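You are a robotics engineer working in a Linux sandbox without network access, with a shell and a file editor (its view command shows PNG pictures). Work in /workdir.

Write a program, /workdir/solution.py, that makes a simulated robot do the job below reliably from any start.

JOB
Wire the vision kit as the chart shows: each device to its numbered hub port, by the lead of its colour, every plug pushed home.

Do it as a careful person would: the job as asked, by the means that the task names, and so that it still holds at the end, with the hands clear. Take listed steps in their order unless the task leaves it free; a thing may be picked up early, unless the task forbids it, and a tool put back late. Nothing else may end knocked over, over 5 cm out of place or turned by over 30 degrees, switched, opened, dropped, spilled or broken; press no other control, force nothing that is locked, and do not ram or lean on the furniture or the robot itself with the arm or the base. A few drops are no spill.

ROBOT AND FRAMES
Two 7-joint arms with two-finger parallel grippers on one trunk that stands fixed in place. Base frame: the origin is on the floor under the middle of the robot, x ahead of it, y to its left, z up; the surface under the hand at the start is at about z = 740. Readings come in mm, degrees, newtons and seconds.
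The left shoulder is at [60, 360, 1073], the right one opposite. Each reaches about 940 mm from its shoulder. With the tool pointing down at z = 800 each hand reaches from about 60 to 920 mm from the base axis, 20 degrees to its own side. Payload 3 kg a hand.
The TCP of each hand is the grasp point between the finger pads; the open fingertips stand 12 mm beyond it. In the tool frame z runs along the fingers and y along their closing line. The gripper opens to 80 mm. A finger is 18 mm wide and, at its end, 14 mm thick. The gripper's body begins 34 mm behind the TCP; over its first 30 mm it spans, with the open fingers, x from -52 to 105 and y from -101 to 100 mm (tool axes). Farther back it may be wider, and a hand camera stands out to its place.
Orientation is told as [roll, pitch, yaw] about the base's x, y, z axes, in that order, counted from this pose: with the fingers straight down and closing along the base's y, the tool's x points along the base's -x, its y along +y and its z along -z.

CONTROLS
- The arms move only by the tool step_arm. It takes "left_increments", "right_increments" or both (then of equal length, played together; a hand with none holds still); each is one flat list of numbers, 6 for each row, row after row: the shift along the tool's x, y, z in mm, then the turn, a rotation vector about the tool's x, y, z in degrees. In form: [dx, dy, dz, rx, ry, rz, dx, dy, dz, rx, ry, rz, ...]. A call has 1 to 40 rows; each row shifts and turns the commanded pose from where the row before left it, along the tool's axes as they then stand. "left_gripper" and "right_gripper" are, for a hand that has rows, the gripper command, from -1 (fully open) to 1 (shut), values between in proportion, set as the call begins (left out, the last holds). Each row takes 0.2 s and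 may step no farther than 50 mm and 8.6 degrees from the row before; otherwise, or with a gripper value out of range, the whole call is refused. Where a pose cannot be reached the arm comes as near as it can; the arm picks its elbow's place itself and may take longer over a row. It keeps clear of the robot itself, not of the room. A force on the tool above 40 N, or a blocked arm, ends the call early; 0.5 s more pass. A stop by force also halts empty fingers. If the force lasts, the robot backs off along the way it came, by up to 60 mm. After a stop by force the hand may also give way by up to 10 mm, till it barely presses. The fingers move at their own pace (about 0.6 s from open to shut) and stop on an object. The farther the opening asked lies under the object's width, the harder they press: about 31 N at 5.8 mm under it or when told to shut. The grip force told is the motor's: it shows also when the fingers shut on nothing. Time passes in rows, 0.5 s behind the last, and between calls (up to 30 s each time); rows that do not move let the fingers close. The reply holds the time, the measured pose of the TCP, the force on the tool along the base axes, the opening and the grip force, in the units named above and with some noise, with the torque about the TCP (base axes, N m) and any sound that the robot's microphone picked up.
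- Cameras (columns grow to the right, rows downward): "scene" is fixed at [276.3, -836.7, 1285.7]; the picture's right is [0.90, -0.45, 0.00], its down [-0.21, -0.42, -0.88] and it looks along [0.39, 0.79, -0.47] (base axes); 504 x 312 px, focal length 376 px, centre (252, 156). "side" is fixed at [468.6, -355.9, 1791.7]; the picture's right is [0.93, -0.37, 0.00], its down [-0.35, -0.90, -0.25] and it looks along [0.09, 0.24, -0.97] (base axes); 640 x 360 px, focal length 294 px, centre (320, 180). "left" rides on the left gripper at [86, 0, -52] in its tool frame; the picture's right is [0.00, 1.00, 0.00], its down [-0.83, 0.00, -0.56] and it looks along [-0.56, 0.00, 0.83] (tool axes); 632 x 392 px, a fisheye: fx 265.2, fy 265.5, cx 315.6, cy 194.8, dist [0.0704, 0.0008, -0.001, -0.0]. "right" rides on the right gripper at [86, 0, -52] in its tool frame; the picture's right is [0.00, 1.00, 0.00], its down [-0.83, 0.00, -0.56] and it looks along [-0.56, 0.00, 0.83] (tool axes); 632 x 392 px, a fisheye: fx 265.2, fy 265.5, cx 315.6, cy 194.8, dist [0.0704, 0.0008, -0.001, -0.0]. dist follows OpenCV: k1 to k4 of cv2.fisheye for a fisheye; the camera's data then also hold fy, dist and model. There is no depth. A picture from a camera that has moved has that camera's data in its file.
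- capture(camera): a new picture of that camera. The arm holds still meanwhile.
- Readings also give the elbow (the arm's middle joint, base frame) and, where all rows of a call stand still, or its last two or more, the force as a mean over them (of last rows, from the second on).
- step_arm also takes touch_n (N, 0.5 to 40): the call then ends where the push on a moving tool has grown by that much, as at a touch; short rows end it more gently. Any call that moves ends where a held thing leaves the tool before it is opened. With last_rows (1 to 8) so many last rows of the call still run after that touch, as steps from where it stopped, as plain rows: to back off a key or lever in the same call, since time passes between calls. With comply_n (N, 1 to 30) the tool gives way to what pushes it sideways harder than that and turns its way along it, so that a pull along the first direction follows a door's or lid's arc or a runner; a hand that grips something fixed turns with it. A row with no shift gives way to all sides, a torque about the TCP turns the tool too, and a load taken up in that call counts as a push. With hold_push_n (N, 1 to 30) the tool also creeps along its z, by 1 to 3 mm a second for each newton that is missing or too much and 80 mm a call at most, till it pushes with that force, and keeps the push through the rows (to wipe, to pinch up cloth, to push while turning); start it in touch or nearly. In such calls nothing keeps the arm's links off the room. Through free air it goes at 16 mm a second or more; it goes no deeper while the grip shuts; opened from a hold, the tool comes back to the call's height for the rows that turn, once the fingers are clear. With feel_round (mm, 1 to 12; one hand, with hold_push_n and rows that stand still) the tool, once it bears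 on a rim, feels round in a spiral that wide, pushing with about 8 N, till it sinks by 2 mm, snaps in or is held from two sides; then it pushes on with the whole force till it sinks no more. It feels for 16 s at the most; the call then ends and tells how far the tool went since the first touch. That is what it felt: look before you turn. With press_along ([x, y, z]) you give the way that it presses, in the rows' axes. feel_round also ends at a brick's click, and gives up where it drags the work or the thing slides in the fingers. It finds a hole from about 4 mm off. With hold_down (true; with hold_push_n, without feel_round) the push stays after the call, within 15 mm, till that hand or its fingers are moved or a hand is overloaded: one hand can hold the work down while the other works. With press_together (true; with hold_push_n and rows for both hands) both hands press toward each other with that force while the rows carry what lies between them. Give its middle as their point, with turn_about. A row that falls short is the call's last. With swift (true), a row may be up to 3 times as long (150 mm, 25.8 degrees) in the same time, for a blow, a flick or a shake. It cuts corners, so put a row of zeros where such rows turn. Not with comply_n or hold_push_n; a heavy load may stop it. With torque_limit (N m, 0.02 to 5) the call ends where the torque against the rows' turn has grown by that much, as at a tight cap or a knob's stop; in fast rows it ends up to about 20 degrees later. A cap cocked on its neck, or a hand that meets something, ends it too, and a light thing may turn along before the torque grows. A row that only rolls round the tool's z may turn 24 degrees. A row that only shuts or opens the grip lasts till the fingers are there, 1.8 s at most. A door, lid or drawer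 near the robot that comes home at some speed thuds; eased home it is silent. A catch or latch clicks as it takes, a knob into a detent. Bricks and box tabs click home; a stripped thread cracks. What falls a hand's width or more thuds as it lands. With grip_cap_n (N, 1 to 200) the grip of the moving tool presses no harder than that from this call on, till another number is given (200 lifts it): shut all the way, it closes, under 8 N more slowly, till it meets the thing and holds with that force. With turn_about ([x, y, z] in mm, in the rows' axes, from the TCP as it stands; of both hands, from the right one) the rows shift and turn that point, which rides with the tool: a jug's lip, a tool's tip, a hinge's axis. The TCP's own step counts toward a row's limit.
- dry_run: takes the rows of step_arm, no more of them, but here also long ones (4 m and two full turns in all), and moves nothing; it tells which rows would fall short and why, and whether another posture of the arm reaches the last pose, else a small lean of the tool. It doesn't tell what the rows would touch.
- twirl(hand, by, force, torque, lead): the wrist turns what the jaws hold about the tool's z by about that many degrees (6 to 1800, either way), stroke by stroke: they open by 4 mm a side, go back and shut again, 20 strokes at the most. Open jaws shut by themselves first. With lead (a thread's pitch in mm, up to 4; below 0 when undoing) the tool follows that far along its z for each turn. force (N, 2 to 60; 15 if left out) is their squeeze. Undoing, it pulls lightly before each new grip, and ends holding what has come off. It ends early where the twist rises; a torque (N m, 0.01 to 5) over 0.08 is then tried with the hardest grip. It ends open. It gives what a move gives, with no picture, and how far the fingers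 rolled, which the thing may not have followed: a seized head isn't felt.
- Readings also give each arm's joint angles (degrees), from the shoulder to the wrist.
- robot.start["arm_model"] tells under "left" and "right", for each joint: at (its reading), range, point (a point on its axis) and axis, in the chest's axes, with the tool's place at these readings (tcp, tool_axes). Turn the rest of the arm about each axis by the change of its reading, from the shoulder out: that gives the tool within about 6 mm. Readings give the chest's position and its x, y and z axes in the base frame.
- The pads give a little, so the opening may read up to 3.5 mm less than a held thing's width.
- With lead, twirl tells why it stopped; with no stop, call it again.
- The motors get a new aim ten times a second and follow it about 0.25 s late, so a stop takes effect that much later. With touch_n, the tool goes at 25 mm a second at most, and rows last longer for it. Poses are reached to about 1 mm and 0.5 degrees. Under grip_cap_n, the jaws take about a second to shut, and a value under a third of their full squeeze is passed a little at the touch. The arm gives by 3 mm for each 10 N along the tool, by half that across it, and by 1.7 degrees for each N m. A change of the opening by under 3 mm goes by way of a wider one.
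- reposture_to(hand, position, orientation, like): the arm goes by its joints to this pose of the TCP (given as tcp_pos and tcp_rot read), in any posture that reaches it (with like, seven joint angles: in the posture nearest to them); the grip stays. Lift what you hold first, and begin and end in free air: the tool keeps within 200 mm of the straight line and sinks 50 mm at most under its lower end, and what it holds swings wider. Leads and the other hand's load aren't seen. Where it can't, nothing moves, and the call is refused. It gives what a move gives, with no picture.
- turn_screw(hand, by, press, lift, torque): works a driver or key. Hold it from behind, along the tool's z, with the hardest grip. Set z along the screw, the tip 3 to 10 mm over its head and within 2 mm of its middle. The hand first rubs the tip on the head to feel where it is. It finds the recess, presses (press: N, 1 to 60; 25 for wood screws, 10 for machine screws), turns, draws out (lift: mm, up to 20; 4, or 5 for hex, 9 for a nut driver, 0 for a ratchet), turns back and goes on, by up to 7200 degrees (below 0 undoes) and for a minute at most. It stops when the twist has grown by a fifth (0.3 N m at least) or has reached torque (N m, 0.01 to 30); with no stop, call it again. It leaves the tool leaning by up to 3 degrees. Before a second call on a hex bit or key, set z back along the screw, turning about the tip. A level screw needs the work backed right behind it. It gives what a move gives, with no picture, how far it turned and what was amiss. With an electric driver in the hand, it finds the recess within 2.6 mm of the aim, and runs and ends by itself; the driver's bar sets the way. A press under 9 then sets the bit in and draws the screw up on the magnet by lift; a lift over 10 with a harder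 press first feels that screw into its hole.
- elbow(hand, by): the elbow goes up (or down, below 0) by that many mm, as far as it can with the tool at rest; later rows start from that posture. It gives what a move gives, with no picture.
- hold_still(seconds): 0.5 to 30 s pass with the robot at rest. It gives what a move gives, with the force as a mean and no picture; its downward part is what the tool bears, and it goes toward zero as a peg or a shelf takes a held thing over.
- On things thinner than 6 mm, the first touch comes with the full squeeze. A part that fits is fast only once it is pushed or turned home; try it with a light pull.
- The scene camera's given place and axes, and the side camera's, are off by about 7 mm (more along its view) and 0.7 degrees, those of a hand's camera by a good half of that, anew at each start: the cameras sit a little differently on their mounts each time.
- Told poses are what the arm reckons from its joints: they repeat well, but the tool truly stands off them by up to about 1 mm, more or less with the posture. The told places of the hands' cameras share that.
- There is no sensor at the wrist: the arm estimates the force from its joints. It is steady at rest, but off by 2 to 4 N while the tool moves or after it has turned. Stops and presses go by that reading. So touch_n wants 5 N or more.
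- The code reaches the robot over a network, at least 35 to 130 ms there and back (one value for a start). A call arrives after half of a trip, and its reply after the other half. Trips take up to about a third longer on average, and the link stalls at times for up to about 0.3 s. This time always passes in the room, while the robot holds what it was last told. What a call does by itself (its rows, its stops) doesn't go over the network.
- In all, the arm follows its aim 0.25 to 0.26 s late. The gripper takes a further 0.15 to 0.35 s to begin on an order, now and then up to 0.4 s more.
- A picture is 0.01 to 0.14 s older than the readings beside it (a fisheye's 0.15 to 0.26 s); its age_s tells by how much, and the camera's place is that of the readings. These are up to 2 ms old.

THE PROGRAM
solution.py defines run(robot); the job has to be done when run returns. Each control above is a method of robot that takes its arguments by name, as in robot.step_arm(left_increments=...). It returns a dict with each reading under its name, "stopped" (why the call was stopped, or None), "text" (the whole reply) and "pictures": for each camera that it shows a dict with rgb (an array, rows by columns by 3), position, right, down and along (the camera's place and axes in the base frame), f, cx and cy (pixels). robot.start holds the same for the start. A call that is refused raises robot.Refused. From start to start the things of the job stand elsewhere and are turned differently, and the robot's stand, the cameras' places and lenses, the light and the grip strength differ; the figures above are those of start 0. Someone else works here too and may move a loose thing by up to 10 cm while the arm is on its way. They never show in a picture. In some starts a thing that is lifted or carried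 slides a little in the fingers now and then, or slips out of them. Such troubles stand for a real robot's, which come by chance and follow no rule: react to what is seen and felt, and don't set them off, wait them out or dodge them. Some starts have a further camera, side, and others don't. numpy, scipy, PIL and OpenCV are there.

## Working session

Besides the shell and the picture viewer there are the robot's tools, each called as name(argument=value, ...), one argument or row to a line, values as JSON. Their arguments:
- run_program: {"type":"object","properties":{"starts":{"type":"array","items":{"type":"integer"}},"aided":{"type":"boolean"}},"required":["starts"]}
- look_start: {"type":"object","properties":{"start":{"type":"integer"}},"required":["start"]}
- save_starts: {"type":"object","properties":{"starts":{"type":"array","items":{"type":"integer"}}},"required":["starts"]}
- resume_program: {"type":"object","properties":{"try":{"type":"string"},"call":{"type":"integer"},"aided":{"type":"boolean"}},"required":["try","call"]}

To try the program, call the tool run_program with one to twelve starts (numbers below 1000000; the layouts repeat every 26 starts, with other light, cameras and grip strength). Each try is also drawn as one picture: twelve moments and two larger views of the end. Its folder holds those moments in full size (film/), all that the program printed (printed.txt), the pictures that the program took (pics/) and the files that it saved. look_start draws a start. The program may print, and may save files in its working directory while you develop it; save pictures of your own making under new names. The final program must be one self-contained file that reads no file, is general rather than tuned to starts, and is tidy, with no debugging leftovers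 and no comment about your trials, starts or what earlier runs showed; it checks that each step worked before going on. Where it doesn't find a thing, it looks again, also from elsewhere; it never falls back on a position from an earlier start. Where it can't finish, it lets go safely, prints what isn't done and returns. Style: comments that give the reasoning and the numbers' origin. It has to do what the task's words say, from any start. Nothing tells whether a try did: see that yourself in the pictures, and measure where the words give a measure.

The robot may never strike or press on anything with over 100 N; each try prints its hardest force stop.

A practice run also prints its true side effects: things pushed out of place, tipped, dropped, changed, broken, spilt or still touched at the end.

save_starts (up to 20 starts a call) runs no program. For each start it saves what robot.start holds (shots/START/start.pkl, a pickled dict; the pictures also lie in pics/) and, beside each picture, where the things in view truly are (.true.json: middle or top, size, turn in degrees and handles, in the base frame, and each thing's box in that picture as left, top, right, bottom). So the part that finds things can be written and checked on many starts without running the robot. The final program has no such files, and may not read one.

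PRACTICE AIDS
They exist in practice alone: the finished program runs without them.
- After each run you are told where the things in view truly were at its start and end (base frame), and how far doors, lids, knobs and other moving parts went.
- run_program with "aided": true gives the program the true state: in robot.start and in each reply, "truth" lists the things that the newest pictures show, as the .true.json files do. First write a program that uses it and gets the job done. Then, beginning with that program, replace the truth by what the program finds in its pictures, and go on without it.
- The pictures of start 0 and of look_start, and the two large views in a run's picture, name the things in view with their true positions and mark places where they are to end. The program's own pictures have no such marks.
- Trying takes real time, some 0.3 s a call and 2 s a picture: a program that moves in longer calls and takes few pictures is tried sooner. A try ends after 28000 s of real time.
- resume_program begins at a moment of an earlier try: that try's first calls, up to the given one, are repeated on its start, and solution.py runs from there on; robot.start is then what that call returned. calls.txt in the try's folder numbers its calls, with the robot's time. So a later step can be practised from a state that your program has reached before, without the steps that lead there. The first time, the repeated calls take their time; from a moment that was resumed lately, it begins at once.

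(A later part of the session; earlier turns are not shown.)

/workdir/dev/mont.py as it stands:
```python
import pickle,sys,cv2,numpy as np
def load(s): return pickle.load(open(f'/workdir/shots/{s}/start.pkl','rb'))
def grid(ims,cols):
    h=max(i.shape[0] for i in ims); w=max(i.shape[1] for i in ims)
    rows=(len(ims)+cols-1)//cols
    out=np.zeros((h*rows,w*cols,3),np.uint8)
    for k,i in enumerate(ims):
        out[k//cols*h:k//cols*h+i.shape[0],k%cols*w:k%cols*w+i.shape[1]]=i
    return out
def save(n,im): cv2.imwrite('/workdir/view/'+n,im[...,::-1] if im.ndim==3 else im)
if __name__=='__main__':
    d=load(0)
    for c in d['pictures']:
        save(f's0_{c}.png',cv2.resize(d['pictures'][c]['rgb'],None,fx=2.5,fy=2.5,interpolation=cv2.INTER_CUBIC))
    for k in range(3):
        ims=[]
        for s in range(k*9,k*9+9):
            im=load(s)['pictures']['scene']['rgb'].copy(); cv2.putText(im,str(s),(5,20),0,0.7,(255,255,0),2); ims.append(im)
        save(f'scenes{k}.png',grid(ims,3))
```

```bash
cd /workdir/dev && cat src/60_leads.py; cat src/20_view.py; cat acts.py brief.py
```

```text
# --------------------------------------------------------------------------------------------
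# Seeing the leads
# --------------------------------------------------------------------------------------------

# A plug as three convex pieces: the body with its 1.5 mm bevels, the boot, and the cord's start.
BODY_CORNERS = (lattice(*[(-1, 1)] * 3)[:, None] * (PLUG_HALF - 1.5 + 1.5 * np.eye(3))).reshape(-1, 3)
RING = np.array([turn(angle * X) @ Y for angle in range(0, 360, 30)])
PLUG_PIECES = [BODY_CORNERS, np.concatenate([5 * RING - 12 * X, 3 * RING + BOOT_END * X]),
               np.concatenate([CORD_RADIUS * RING + x * X for x in (-15, -45)])]
# Points well inside a plug, and just outside it.
PLUG_CORE = np.concatenate([lattice(range(-10, 11, 4), (-4, 4), [0]),
                            lattice(range(-31, -14, 2), [0], [0])])
PLUG_HALO = np.concatenate([lattice((-8, 0, 8), (-12, 12), [0]), lattice([20], (-5, 0, 5), [0]),
                            lattice((-28, -23), (-8, 8), [0]), [[26, 0, 0]]])

# pose: where the plug lies; cord: the way its cord runs from the boot, a point every 5 mm.
Plug = namedtuple("Plug", "pose cord")


def plug_pose(at, yaw, pitch=0.0):
    return Pose(at, turn(yaw * Z) @ turn(-pitch * Y))


def centre_line(views, colour):
    """Points along the middle of a lead, and its radius at each.

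    Each pixel on the middle of its outline is followed along its ray to the height at which
    the other views see the lead's middle too.
    """
    heights = np.arange(CORD_RADIUS, 75, 1.5)
    found = [np.zeros((0, 4))]
    for view in views:
        depth = view.evidence(colour).depth
        crest = (depth > 0.6) & (depth > cv2.morphologyEx(depth, cv2.MORPH_OPEN, np.ones((3, 3))) + 0.3)
        pixels = np.argwhere(crest)[::2, ::-1]
        if len(pixels) == 0:
            continue
        points = np.stack([view.at_height(pixels, z) for z in heights], 1)
        radii = depth[pixels[:, 1], pixels[:, 0]][:, None] * view.pixel_size(points)
        seen = np.array([other.depth_in(colour, points) for other in views if other is not view])
        misses = np.nan_to_num(np.clip(np.minimum(radii, 6.5) - seen, 0, 8), nan=1.2).mean(0)
        # What no other view confirms is taken to lie on the table, as most of a lead does.
        misses[:, 1:] += 9 * np.isnan(seen).all(0)[:, 1:]
        best = np.arange(len(pixels)), (misses + 0.015 * heights).argmin(1)
        found.append(np.column_stack([points[best], radii[best]])[misses[best] < 2])
    found = np.concatenate(found)
    x, y, _, radius = found.T
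    # The chart, with its drawn leads, stands behind the middle of the row.
    found = found[(x > -BENCH_DEPTH) & (x < np.where(np.abs(y) < 330, 88, 200)) & (np.abs(y) < 630)
                  & (radius < 14)]
    return found[:, :3], found[:, 3]


def plug_likeness(views, colour, places, axes):
    """How much a plug with these axes is seen at each place: 1 at best, about 0.3 on a cord."""
    def filled(points):
        seen = np.array([view.depth_in(colour, places[:, None] + points @ axes.T) for view in views])
        return np.nan_to_num(np.clip(np.fmin.reduce(seen) / 2 + 0.5, 0, 1), nan=0.5).mean(1)

    return 2 * filled(PLUG_CORE) - filled(PLUG_HALO) - 1


def outside_plug(view, pose, pixels):
    """How many mm the pixels lie outside the outline of a plug at that pose."""
    distances = []
    for piece in PLUG_PIECES:
        corners = view.project(pose.outer(piece))
        hull = corners[cv2.convexHull(np.float32(corners), returnPoints=False)[:, 0]]
        outward = unit(np.roll(hull, -1, 0) - hull) @ [[0, -1], [1, 0]]
        distances.append((pixels @ outward.T - (hull * outward).sum(1)).max(1))
    return np.min(distances, axis=0) * view.pixel_size(pose.at)


def fit_plug(views, colour, pose):
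    """Shift and turn a plug till its outline lies on the lead's edge in all views."""
    edges = []
    for view in views:
        depth, blind = view.evidence(colour)
        pixels = np.argwhere((np.abs(depth) < 0.6) & ~widened(blind, 1))[:, ::-1]
        pixels = pixels[length(pixels - view.project(pose.at)) * view.pixel_size(pose.at) < 28]
        edges.append((view, pixels, depth[pixels[:, 1], pixels[:, 0]] * view.pixel_size(pose.at)))

    def errors(v, lying):
        # v[5] takes up an outline that is seen a little too wide or too narrow all round.
        misses = [outside_plug(view, plug_pose(v[:3], *v[3:5]), pixels) + depth - v[5]
                  for view, pixels, depth in edges]
        flat = np.repeat([0.5 * (v[2] - lying), 0.1 * v[4]], 40) if lying else [0.1 * v[4]]
        return np.concatenate([*misses, flat, [0.1 * (v[2] - pose.at[2]), 2 * v[5]]])

    def fitted(guess, tolerance, lying=None):
        return least_squares(errors, guess, args=[lying], loss="cauchy", f_scale=tolerance,
                             x_scale=[1, 1, 2, 5, 8, 0.5], max_nfev=12, ftol=2e-3).x

    v = fitted([*pose.at, heading(pose.axes[:, 0]), 0, 0], 1.5)
    # The shaded foot of a plug is often missed, which makes it seem up to 5 mm too high.
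    lying = next((z for z in (PLUG_HALF[2], SOCKET_Z) if -9 < v[2] - z < 6 and abs(v[4]) < 10), None)
    if lying:
        v[2], v[4] = lying, 0
    v = fitted(v, 0.8, lying)
    return plug_pose(v[:3], *v[3:5])


def follow_cord(points, pose):
    """The cord behind a plug, as far as it can be followed; it may be hidden for 25 mm."""
    cord, way, unseen = [pose.outer(BOOT_END * X)], -pose.axes[:, 0], 0
    # Heights are measured less well than places, so they count less.
    squash = np.array([1, 1, 0.3])
    while unseen <= 5 and len(cord) < CORD_LENGTH / 5:
        ahead = cord[-1] + 5 * way
        near = points[length((points - ahead) * squash) < 4 + unseen]
        unseen = 0 if len(near) else unseen + 1
        if len(near):
            aside = np.median(near, axis=0) - ahead
            ahead = ahead + aside - (aside @ way) * way
        cord.append(ahead)
        way = unit(way + unit((cord[-1] - cord[max(len(cord) - 3, 0)]) * squash))
    return np.array(cord[:len(cord) - unseen])


class Lead:
    """One lead as a few views show it."""

    def __init__(self, views, colour):
        self.views, self.colour = views, colour
        self.points, self.radii = centre_line(views, colour)

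    def fills(self, socket):
        """Whether a plug of this lead sticks in that socket, or the views can't tell."""
        depths = np.array([view.depth_in(self.colour, seat_of(socket) + PLUG_CORE) for view in self.views])
        log("    fills", socket, np.mean(depths < -2), np.mean(depths > 0)) if np.mean(depths < -2) > 0.05 or np.mean(depths > 0) < 0.3 else 0  #DEV
        return np.sum(depths < -2) <= np.sum(depths > 0) / 2

    @cached_property
    def plugs(self):
        """The plugs that lie about loose: at most two."""
        seats = np.array([seat_of(socket) for socket in SOCKETS])
        thick = self.points[np.argsort(-self.radii)[:np.sum(self.radii > 4.8)]]
        thick = thick[length(thick[:, None] - seats).min(1) > 22]
        nudges = lattice((-8, -4, 0, 4, 8), (-3, 0, 3), [0])
        found = []
        while len(thick):
            group = length((thick - thick[0]) * [1, 1, 0.5]) < 12
            spot, thick = np.median(thick[group], axis=0), thick[~group]
            tries = []
            for yaw in range(0, 360, 15):
                pose = plug_pose(spot, yaw)
                scores = plug_likeness(self.views, self.colour, pose.outer(nudges), pose.axes)
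                tries.append((scores.max(), pose @ Pose(nudges[scores.argmax()])))
            score, pose = max(tries, key=lambda tried: tried[0])
            if score > 0.25:
                pose = fit_plug(self.views, self.colour, pose)
                found.append((plug_likeness(self.views, self.colour, pose.at[None], pose.axes)[0], pose))
                thick = thick[(np.abs(pose.inner(thick)) > PLUG_HALF + [6, 0, 10]).any(1)]
        plugs = []
        for score, pose in sorted(found, key=lambda tried: -tried[0]):
            new = all(length(pose.at - plug.pose.at) > 11 for plug in plugs)
            if score > 0.5 and new and length(pose.at - seats).min() > 15:
                plugs.append(Plug(pose, follow_cord(self.points, pose)))
        log("   ", self.colour, [(round(float(s), 2), *p.at.round().astype(int).tolist(), round(float(heading(p.axes[:, 0]))), round(float(57 * p.axes[2, 0]))) for s, p in found], [len(p.cord) * 5 for p in plugs])  #DEV
        return plugs[:2]


# --------------------------------------------------------------------------------------------
# Pictures
# --------------------------------------------------------------------------------------------

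# The rims of a unit cube's faces, in short pieces because a fisheye bends straight lines.
SQUARE = np.transpose([np.interp(np.arange(32) / 8, range(5), side)
                       for side in ([0, 1, 1, 0, 0], [0, 0, 1, 1, 0])])
CUBE_FACES = np.array([np.insert(SQUARE, axis, end, 1) for axis in range(3) for end in (0, 1)])


class Lens:
    """OpenCV's fisheye model."""

    def __init__(self, picture):
        self.focal = np.array([picture["f"], picture["fy"]])
        self.centre = np.array([picture["cx"], picture["cy"]])
        self.series = np.append(np.asarray(picture["dist"])[::-1], 1.0)
        rows, columns = picture["rgb"].shape[:2]
        flat = (np.stack(np.meshgrid(range(columns), range(rows)), -1) - self.centre) / self.focal
        bent = angle = length(flat)[..., None]
        for _ in range(15):
            angle = bent / np.polyval(self.series, angle ** 2)
        self.rays = np.concatenate([unit(flat) * np.sin(angle), np.cos(angle)], -1)
        self.rays = self.rays.astype(np.float32)
        # The image circle is as wide as the picture; its rim is blurred.
        self.unlit = bent[..., 0] * self.focal[0] > columns / 2 - 8

    def project(self, points):
        angle = np.arctan2(length(points[..., :2]), points[..., 2])[..., None]
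        bent = angle * np.polyval(self.series, np.minimum(angle, 1.5) ** 2)
        return self.centre + self.focal * bent * unit(points[..., :2])


def sample(image, pixels, outside=0.0):
    """Interpolated values of a one-channel image at (column, row) places."""
    return ndimage.map_coordinates(np.asarray(image, np.float32), [pixels[..., 1], pixels[..., 0]],
                                   order=1, cval=outside)


def blur(image, sigma):
    return cv2.GaussianBlur(np.asarray(image, np.float32), (0, 0), sigma)


def widened(mask, pixels):
    disc = cv2.getStructuringElement(cv2.MORPH_ELLIPSE, (2 * pixels + 1,) * 2)
    return cv2.dilate(mask.astype(np.uint8), disc) > 0


def blobs(mask, least):
    """The connected patches of at least so many pixels, largest first, as (column, row) lists."""
    count, labels, stats, _ = cv2.connectedComponentsWithStats(mask.astype(np.uint8))
    areas = stats[:, cv2.CC_STAT_AREA]
    return [np.argwhere(labels == k)[:, ::-1]
            for k in sorted(range(1, count), key=lambda k: -areas[k]) if areas[k] >= least]


# depth: pixels within the lead's outline (negative outside); blind: where it could be unseen.
Evidence = namedtuple("Evidence", "depth blind")


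class View:
    """One picture of a hand's camera."""

    def __init__(self, hand, picture):
        self.hand, self.lens = hand, hand.lens
        self.rgb = np.asarray(picture["rgb"], np.uint8)
        self.told_camera = Pose(picture["position"], np.transpose(
            [picture["right"], picture["down"], picture["along"]]))
        self.told_tool = hand.told_pose()
        self.opening = hand.opening()
        self.evidences = {}

    @property
    def camera(self):
        return self.hand.kit.inverse() @ self.told_camera @ self.hand.mount

    @property
    def tool(self):
        return self.hand.kit.inverse() @ self.told_tool

    def project(self, points):
        return self.lens.project(self.camera.inner(points))

    def pixel_size(self, points):
        return length(points - self.camera.at) / self.lens.focal[0]

    def rays(self, pixels):
        return self.lens.rays[pixels[..., 1], pixels[..., 0]] @ self.camera.axes.T

    def at_height(self, pixels, z):
        """Where the pixels' rays come down to that height (very far off if they don't)."""
        rays, origin = self.rays(pixels), self.camera.at
        return origin + rays * ((z - origin[2]) / np.minimum(rays[..., 2], -1e-3))[..., None]

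    def flattened(self, origin, right, down, size):
        """The brightness over a plane; right and down are one pixel's steps."""
        places = lattice(range(size[1]), range(size[0])) @ np.array([down, right]) + origin
        return sample(self.brightness, self.project(places)).reshape(size[::-1])

    def outline(self, boxes, frame=Pose()):
        """The pixels that these boxes, given in that frame, cover."""
        mask = np.zeros(self.rgb.shape[:2], np.uint8)
        for low, high in boxes:
            for face in self.project(frame.outer(low + CUBE_FACES * (high - low))):
                cv2.fillPoly(mask, [np.int32(face.round())], 1)
        return mask > 0

    @cached_property
    def brightness(self):
        return self.rgb.max(2).astype(np.float32)

    @cached_property
    def hidden(self):
        """Pixels that show the hand itself, or nothing."""
        boxes = [*grown(finger_boxes(self.opening), 0.5), grown(HAND_BOXES[0], 3)]
        return self.outline(boxes, self.tool) | self.lens.unlit

    @cached_property
    def kit_outlines(self):
        """For each colour, the pixels where the kit looks like it; under None, the whole kit."""
        return {key: self.outline([grown(bounds, 1.5) for bounds, alike in KIT_PARTS
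                                   if key is None or key in alike]) for key in (None, *COLOURS)}

    @cached_property
    def hsv(self):
        """Hue, saturation and value, with the table in front of the kit as neutral grey."""
        pixels = np.argwhere(~self.hidden)[::23, ::-1]
        x, y, _ = self.at_height(pixels, 0.0).T
        pixels = pixels[(x < -20) & (x > 15 - BENCH_DEPTH) & (np.abs(y) < 550)]
        if len(pixels) > 500:
            self.hand.grey = np.median(self.rgb[pixels[:, 1], pixels[:, 0]], axis=0) + 0.5
        return cv2.cvtColor(blur(self.rgb / self.hand.grey, 0.6), cv2.COLOR_RGB2HSV)

    def tinted(self, tint):
        """Pixels of that hue with a good half of its saturation."""
        hue, saturation = TINTS[tint]
        spread = 11 if hue < 60 else 20    # red, orange and yellow lie close together
        h, s, v = cv2.split(self.hsv)
        return ((np.abs(wrap(h - hue)) < spread) & (s > 0.56 * saturation) & (s * v > 0.14)
                & ~self.lens.unlit)

    @cached_property
    def leads(self):
        """The pixels of each lead. White is what is far brighter than the table around it."""
        _, saturation, value = cv2.split(self.hsv)
        masks = {}
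        for colour in TINTS.keys() & COLOURS:
            # Blur spreads a strong colour; a third of its strength still keeps the shaded sides.
            strength = saturation * value * self.tinted(colour)
            masks[colour] = strength > cv2.dilate(strength, np.ones((7, 7))) / 3
        plain = ~widened(np.any(list(masks.values()), axis=0), 1) & ~self.hidden
        table = open_table = (plain & ~self.kit_outlines[None])[::4, ::4]
        coarse = value[::4, ::4]
        for _ in range(3):
            level = (blur(coarse * table, 6) + 1e-3) / (blur(table, 6) + 1e-3)
            table = open_table & (coarse < 1.25 * level)
        # The white lead is about 2.1 times as bright as the table, its shaded sides 1.2 times.
        glow = value / cv2.resize(level, value.shape[::-1]) * (plain & (saturation < 0.27))
        masks["white"] = (glow > 1.2) & widened(glow > 1.45, 3)
        return {colour: masks[colour] & ~self.kit_outlines[colour] for colour in COLOURS}

    def evidence(self, colour):
        """What the picture tells of one lead."""
        if colour not in self.evidences:
            own = self.leads[colour]
            others = np.any([mask for key, mask in self.leads.items() if key != colour], axis=0)
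            blind = (widened(others, 2) | self.hidden | self.kit_outlines[colour]) & ~own
            inside, outside = (cv2.distanceTransform(np.uint8(mask), cv2.DIST_L2, 5)
                               for mask in (own, ~own))
            depth = blur(np.where(own, inside - 0.5, 0.5 - np.minimum(outside, 99)), 0.6)
            self.evidences[colour] = Evidence(depth, blind.astype(np.float32))
        return self.evidences[colour]

    def depth_in(self, colour, points):
        """How many mm the points seem to lie within the lead's outline; NaN if it can't be told."""
        evidence, pixels = self.evidence(colour), self.project(points)
        depth = sample(evidence.depth, pixels) * self.pixel_size(points)
        behind_kit = (points[..., 0] > 0) & (sample(self.kit_outlines[None], pixels) > 0.5)
        blind = (sample(evidence.blind, pixels, 1.0) > 0.5) | (behind_kit & (depth < 0))
        return np.where(blind, np.nan, depth)


import sys,glob,cv2,numpy as np
from mont import grid
run=sys.argv[1]; lo=int(sys.argv[2]) if len(sys.argv)>2 else 0; hi=int(sys.argv[3]) if len(sys.argv)>3 else 9999
k=float(sys.argv[4]) if len(sys.argv)>4 else .8
fs=[f for f in sorted(glob.glob(f'/workdir/runs/{run}/act_*.jpg')) if lo<=int(f[-8:-4])<=hi][:12]
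ims=[cv2.resize(cv2.imread(f),None,fx=k,fy=k,interpolation=cv2.INTER_AREA) for f in fs]
cv2.imwrite('/workdir/view/acts.png',grid(ims,min(len(ims),3 if len(ims)!=4 else 2)))
import sys,re,os
for run in sys.argv[1:]:
    f=f'/workdir/runs/{run}/log.txt'
    if not os.path.exists(f): f=f.replace('log.','printed.')
    out=[]
    for l in open(f):
        m=re.search(r'ACT (\d+) (\w)\w+ (.*?) (left|right) c(\S+)',l)
        if m: out.append((f'{m[1]}:' if not out or len(out)%4==0 else '')+f"{m[2]}{ {'tow':'~','lay':'_'}.get(m[3]) or m[3][-1 if ' ' in m[3] else 0]}"+('x' if float(m[5])>5 and m[3].isupper() else ''))
        elif (m:=re.search(r'NOPLAN (\w)',l)): out.append(m[1]+'?')
        elif (m:=re.search(r'(FAILED \w+|LOST .*|pop|thud|passed its limit)',l)): out.append('['+m[1]+']')
    print(run,' '.join(out))
```

```bash
cd /workdir/dev && python3 brief.py 013_start11 013_start3 013_start5; cat ../runs/013_start11/log.txt; ls ../runs/013_start11 ../runs/013_start5
```

```text
013_start11 56:gO g2 w4 [FAILED push]
013_start3 56:gO g~ g2 w4 162:w~ wI y~ y~ 231:y1 yA b~ b6 335:bB p5 p~ [pop] [LOST LIGHT B] p_ bB p_ 458:p~ p~
013_start5 56:g2 gO w4 w~ 178:wI y~ y1 y_ 266:yA b~ b6 b~ 355:b~ b_ bB p5 442:p~ p~ pE rC
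[9 11s] calibrated right 24 [-2.2  1.1 -0.9  0.5  0.5  0.3] [788.7 -99.6 740.1] [0. 0. 0.] 0.14 0.06
[19 24s] calibrated left 21 [ 3.7 -1.6 -5.5  0.2 -0.2 -0.2] [ 789.1 -100.2  740.7] [-0.1 -0.   0. ] 0.12 0.09
[19 24s] read [0 1 2 3 4 5] 0.79 0.57
[22 28s] read [2 0 3 1 4 5] 0.76 0.05
[22 28s] read [0 1 2 3 4 5] 0.86 0.55
[22 28s] read [0 2 3 1 4 5] 0.89 0.14
[24 31s] read [2 3 0 1 4 5] 0.7 0.06
[24 31s] read [0 1 2 3 4 5] 0.87 0.56
[24 31s] read [0 2 3 1 4 5] 0.91 0.15
[30 38s]     yellow [(1.0, -80, 130, 6, 27, -1), (0.92, -58, 87, 6, 26, -1)] [220, 175]
[30 38s]     red [(1.0, -121, 379, 7, 53, 0), (1.0, -83, 350, 6, 53, 0)] [200, 185]
[30 38s]     white [(0.86, -111, -16, 7, 68, 0), (0.9, -66, -33, 7, 67, -1), (0.89, -66, -33, 7, 67, -1), (0.9, -66, -33, 7, 67, -1)] [115, 90]
[30 38s]     green [(0.96, -171, 137, 7, 66, -2), (0.96, -214, 159, 7, 65, 0)] [130, 110]
[30 38s]     purple [] []
[30 38s]     blue [(0.63, -15, -181, 6, 60, 1), (0.48, -56, -155, 6, 58, 0)] [30]
[36 46s]     yellow [(1.0, -59, 88, 8, 27, 0), (1.0, -81, 131, 9, 27, 0)] [185, 215]
[36 46s]     red [(1.0, -121, 379, 7, 53, 1), (1.0, -84, 349, 8, 53, 1)] [200, 190]
[36 46s]     white [(0.93, -112, -12, 9, 70, 0), (0.95, -67, -29, 8, 70, 0)] [180, 190]
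[36 46s]     green [(1.0, -171, 139, 9, 66, -1), (0.96, -214, 160, 6, 66, 0), (0.46, -176, 124, 15, -101, 16)] [195, 115]
[36 46s]     purple [(0.44, -94, -301, 6, 35, -1), (0.45, -124, -262, 7, 38, 1), (0.45, -124, -262, 7, 38, 1), (0.45, -124, -262, 7, 38, 1), (0.34, -128, -226, 32, 47, 15)] []
[36 46s]     blue [(0.81, -16, -179, 7, 58, 0), (0.94, -57, -154, 7, 58, 0), (0.81, -15, -179, 7, 58, 0)] [170, 175]
[43 59s]     yellow [(1.0, -81, 131, 8, 27, 0), (1.0, -60, 88, 7, 27, 1)] [200, 185]
[43 59s]     red [(0.78, -84, 351, 6, 53, 1), (0.12, -76, 367, 7, 63, 23)] [190]
[43 59s]     white [(1.0, -67, -28, 8, 70, 0), (1.0, -112, -12, 8, 70, 0)] [215, 190]
[43 59s]     green [(1.0, -171, 140, 7, 67, 0), (0.97, -214, 162, 7, 66, 2)] [185, 130]
[43 59s]     purple [(0.96, -93, -300, 6, 37, -1), (0.75, -123, -262, 7, 39, 0)] [160, 160]
[43 59s]     blue [(1.0, -15, -177, 7, 59, 0), (1.0, -56, -153, 7, 59, 0)] [190, 180]
[49 68s]     yellow [(0.85, -62, 80, 14, 21, 4), (0.53, -84, 121, 14, 29, -2), (0.48, -84, 120, 15, 28, -3), (0.52, -84, 120, 15, 29, -2), (0.54, -84, 120, 15, 29, -2), (0.84, -62, 79, 14, 29, 0), (0.52, -84, 119, 16, 32, -2)] [105, 5]
[49 68s]     red [] []
[49 68s]     white [(0.97, -113, -17, 13, 70, 4), (0.99, -68, -33, 13, 70, 0)] [205, 180]
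[49 68s]     green [] []
[49 68s]     purple [(1.0, -94, -299, 8, 38, 0), (0.75, -123, -261, 8, 39, 0)] [185, 210]
[49 68s]     blue [(1.0, -16, -178, 9, 59, 0), (1.0, -58, -154, 10, 59, 0)] [200, 180]
[49 68s] order ['green', 'white', 'yellow', 'blue', 'purple', 'red']
[56 79s]     green [(1.0, -170, 139, 7, 67, 0), (1.0, -214, 160, 7, 65, 0)] [200, 150]
[56 79s]       aim OUTFEED [-147.  178.  440.] 1.22
[56 79s]       aim HUB 2 [-128. -303.  440.] 1.83
[56 79s]       aim OUTFEED [-147.  178.  440.] 1.22
[56 79s]       aim HUB 2 [-128. -303.  440.] 1.83
[56 79s]     plans [(1.9, 'OUTFEED', 138), (3.5, 'HUB 2', 138), (2.9, 'OUTFEED', 160), (2.5, 'HUB 2', 160)]
[56 79s] ACT 56 green OUTFEED right c1.9 [-173.7  130.9   16.1] yaw 55 tilt 25 open 31.04 -> [ -38.5 -170.    54.6] 0 z 170.0
[59 90s]     hover 2.27 0.0 0.0
[61 93s]     down [ 0.5 -0.5 -0.6] [-1.9  0.2 -0.8]
[62 94s]     grip 12.2 33.5 [-0.5  0.1 -0.8] [-0.3  0.3  0.5]
[76 113s]     push [-0.3  0.1 -0.3] 12.2 [-4.5 -0.9 -6.6] [[6.7, 0.0, 0.4]]
[78 116s] order ['green', 'white', 'yellow', 'blue', 'purple', 'red']
[86 126s]     green [(-0.13, 6, -232, 12, -147, -35), (0.93, -178, 72, 8, 82, 1), (0.25, -20, -171, 45, -175, -1), (0.27, -17, -172, 45, 178, 1), (0.29, -17, -171, 45, 178, 1)] [240]
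[92 132s]     green [(0.23, 37, -235, 7, 3, 2), (0.26, 36, -211, 6, -1, 0), (0.93, -178, 73, 8, 82, -1), (-0.0, 14, -198, 18, -57, -38), (0.18, 29, -225, 13, 4, 7), (-0.38, -37, -167, 41, -150, -40)] [360]
[92 132s]     plans [(1.4, 'HUB 2', 73)]
[92 132s] ACT 92 green HUB 2 right c1.4 [-179.6   64.7   16.6] yaw 94 tilt 25 open 31.04 -> [-38.5  51.   54.6] 0 z 80.0
[95 141s]     hover 1.65 0.0 0.0
[97 144s]     down [-0.5 -0.3  0.1] [0.5 1.1 0.4]
[98 146s]     grip 12.2 33.4 [-0.5 -0.3  0.2] [ 0.2  1.  -0.6]
[102 156s]     push [-0.3 -0.  -2.3] 12.2 [-1.  -1.3 -5.8] [[9.1, -0.9, -0.6]]
[104 159s] order ['white', 'yellow', 'blue', 'purple', 'red']
[112 167s]     white [(1.0, -66, -28, 7, 71, 1), (0.89, -112, -12, 7, 71, 1), (-0.59, -266, -60, 142, -91, -36)] [190, 185]
[112 167s]       aim HUB 4 [-182.  316.  440.] 2.68
[112 167s]       aim INFEED [ -52. -199.  440.] 1.99
[112 167s]     plans [(4.8, 'HUB 4', -28), (5.1, 'INFEED', -28)]
[112 167s] ACT 112 white HUB 4 right c4.8 [-68.  -33.1  16.1] yaw 23 tilt 25 open 46.16 -> [-38.5 -17.   54.6] 0 z 170.0
[114 172s]     hover 3.6 0.0 0.0
[116 175s]     down [ 0.  -0.2 -0.2] [-0.7  2.1 -0.6]
[117 177s]     grip 12.0 32.8 [ 0.  -0.2  0.1] [0.  0.2 0.2]
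[131 200s]    ! step_arm None stopped in row 3 (right hand): it sank and bears again, or is held from two sides; the commanded pose is now the measured one
[131 200s]     push [ 4.2  1.  -6.7] 12.2 [-0.8 -0.2 -2.3] [[19.0, 0.8, -8.2]]
[134 220s]     push [ 4.4  4.  -5.8] 12.2 [-6.4 -3.5 -3.7] [[0.0, 4.6, -4.8]]
[134 220s] FAILED push
[135 222s] real 330.85 cpu 27.85
../runs/013_start11:
act_0056.jpg
act_0092.jpg
act_0112.jpg
calls.txt
film
film.png
hoist_0072.jpg
hoist_0127.jpg
log.txt
pics
printed.txt
rec.pkl
solution.py

../runs/013_start5:
act_0056.jpg
act_0106.jpg
act_0124.jpg
act_0161.jpg
act_0178.jpg
act_0198.jpg
act_0215.jpg
act_0249.jpg
act_0266.jpg
act_0286.jpg
act_0304.jpg
act_0338.jpg
act_0355.jpg
act_0372.jpg
act_0389.jpg
act_0414.jpg
act_0442.jpg
act_0459.jpg
act_0476.jpg
act_0496.jpg
calls.txt
film
film.png
hoist_0072.jpg
hoist_0140.jpg
hoist_0230.jpg
hoist_0319.jpg
hoist_0429.jpg
hoist_0511.jpg
log.txt
pics
printed.txt
rec.pkl
solution.py
```

```bash
cd /workdir/runs/013_start11 && python3 -c "
import cv2,numpy as np
a=[cv2.imread(f) for f in ('hoist_0072.jpg','hoist_0127.jpg')]
cv2.imwrite('/workdir/view/a.png',np.vstack(a))
"; ls pics | tail -12; cd /workdir/dev; python3 acts.py 013_start5 0 300 0.8
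```

```text
143_scene.json
143_scene.png
145_scene.json
145_scene.png
147_scene.json
147_scene.png
149_scene.json
149_scene.png
152_right.json
152_right.png
156_right.json
156_right.png
```

View /workdir/view/a.png

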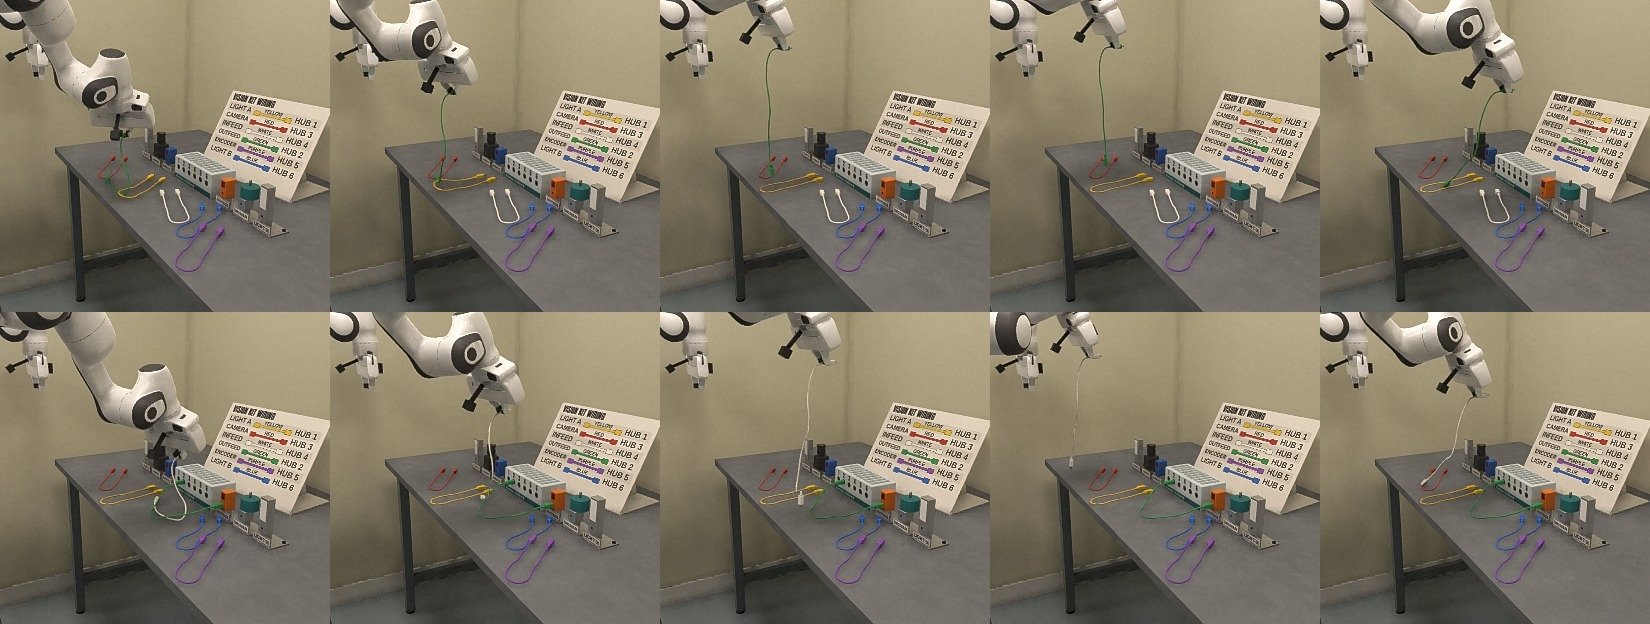

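View /workdir/view/acts.png

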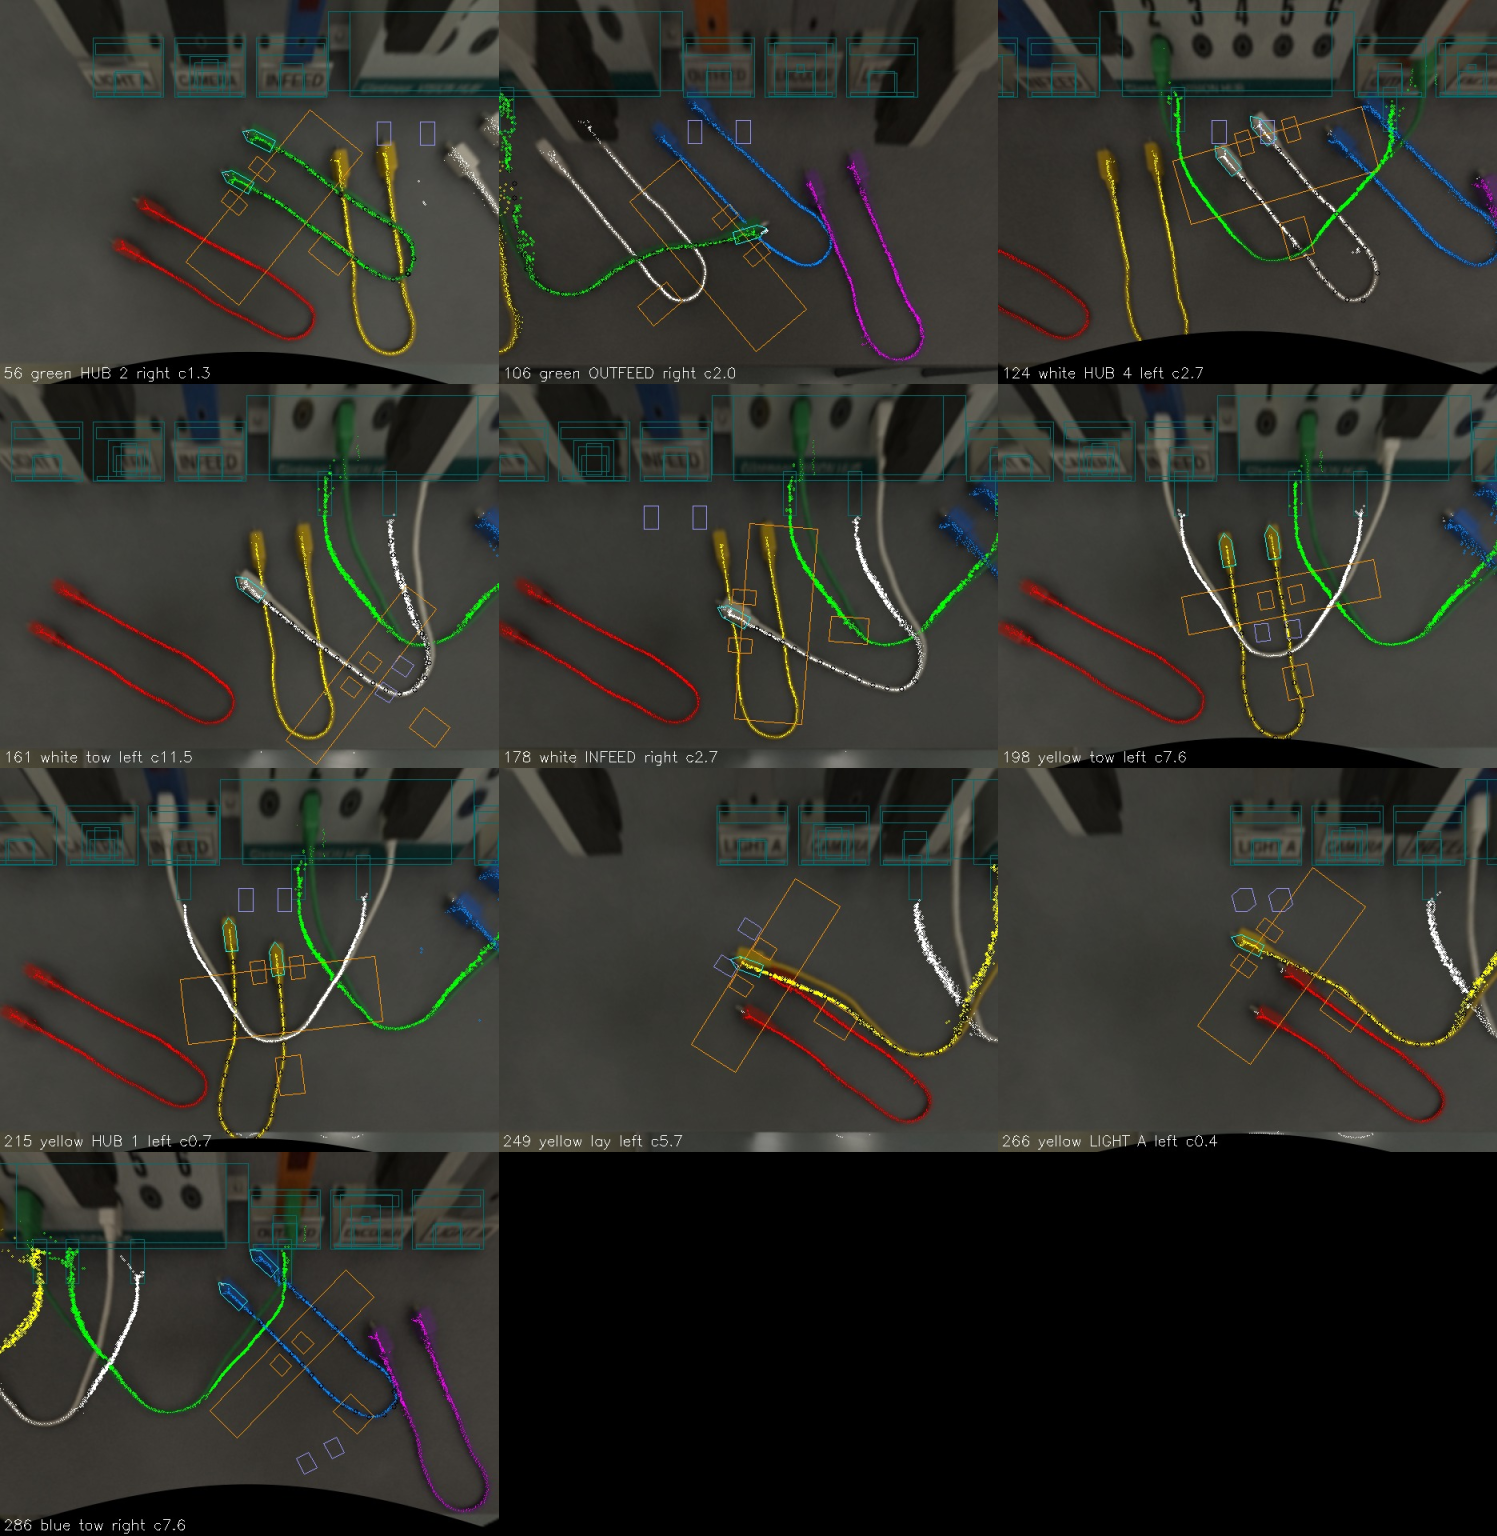

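```bash
cd /workdir/runs/013_start11 && ls pics | grep png | sed -n '40,70p' | tr '\n' ' '; python3 -c "
import cv2,numpy as np,glob
a=[cv2.resize(cv2.imread('pics/'+f)[130:330,216:416],None,fx=2.5,fy=2.5,interpolation=cv2.INTER_CUBIC) for f in ('152_right.png','156_right.png')]
s=cv2.imread('pics/145_scene.png')[0:100,200:300]
a.append(cv2.resize(s,(500,500),interpolation=cv2.INTER_CUBIC))
cv2.imwrite('/workdir/view/a.png',np.hstack(a))
"; cd /workdir/dev; python3 acts.py 013_start5 300 600 0.8
```

```text
105_left.png 108_left.png 110_left.png 114_right.png 121_right.png 128_right.png 130_right.png 132_right.png 136_right.png 141_scene.png 143_scene.png 145_scene.png 147_scene.png 149_scene.png 152_right.png 156_right.png 
```

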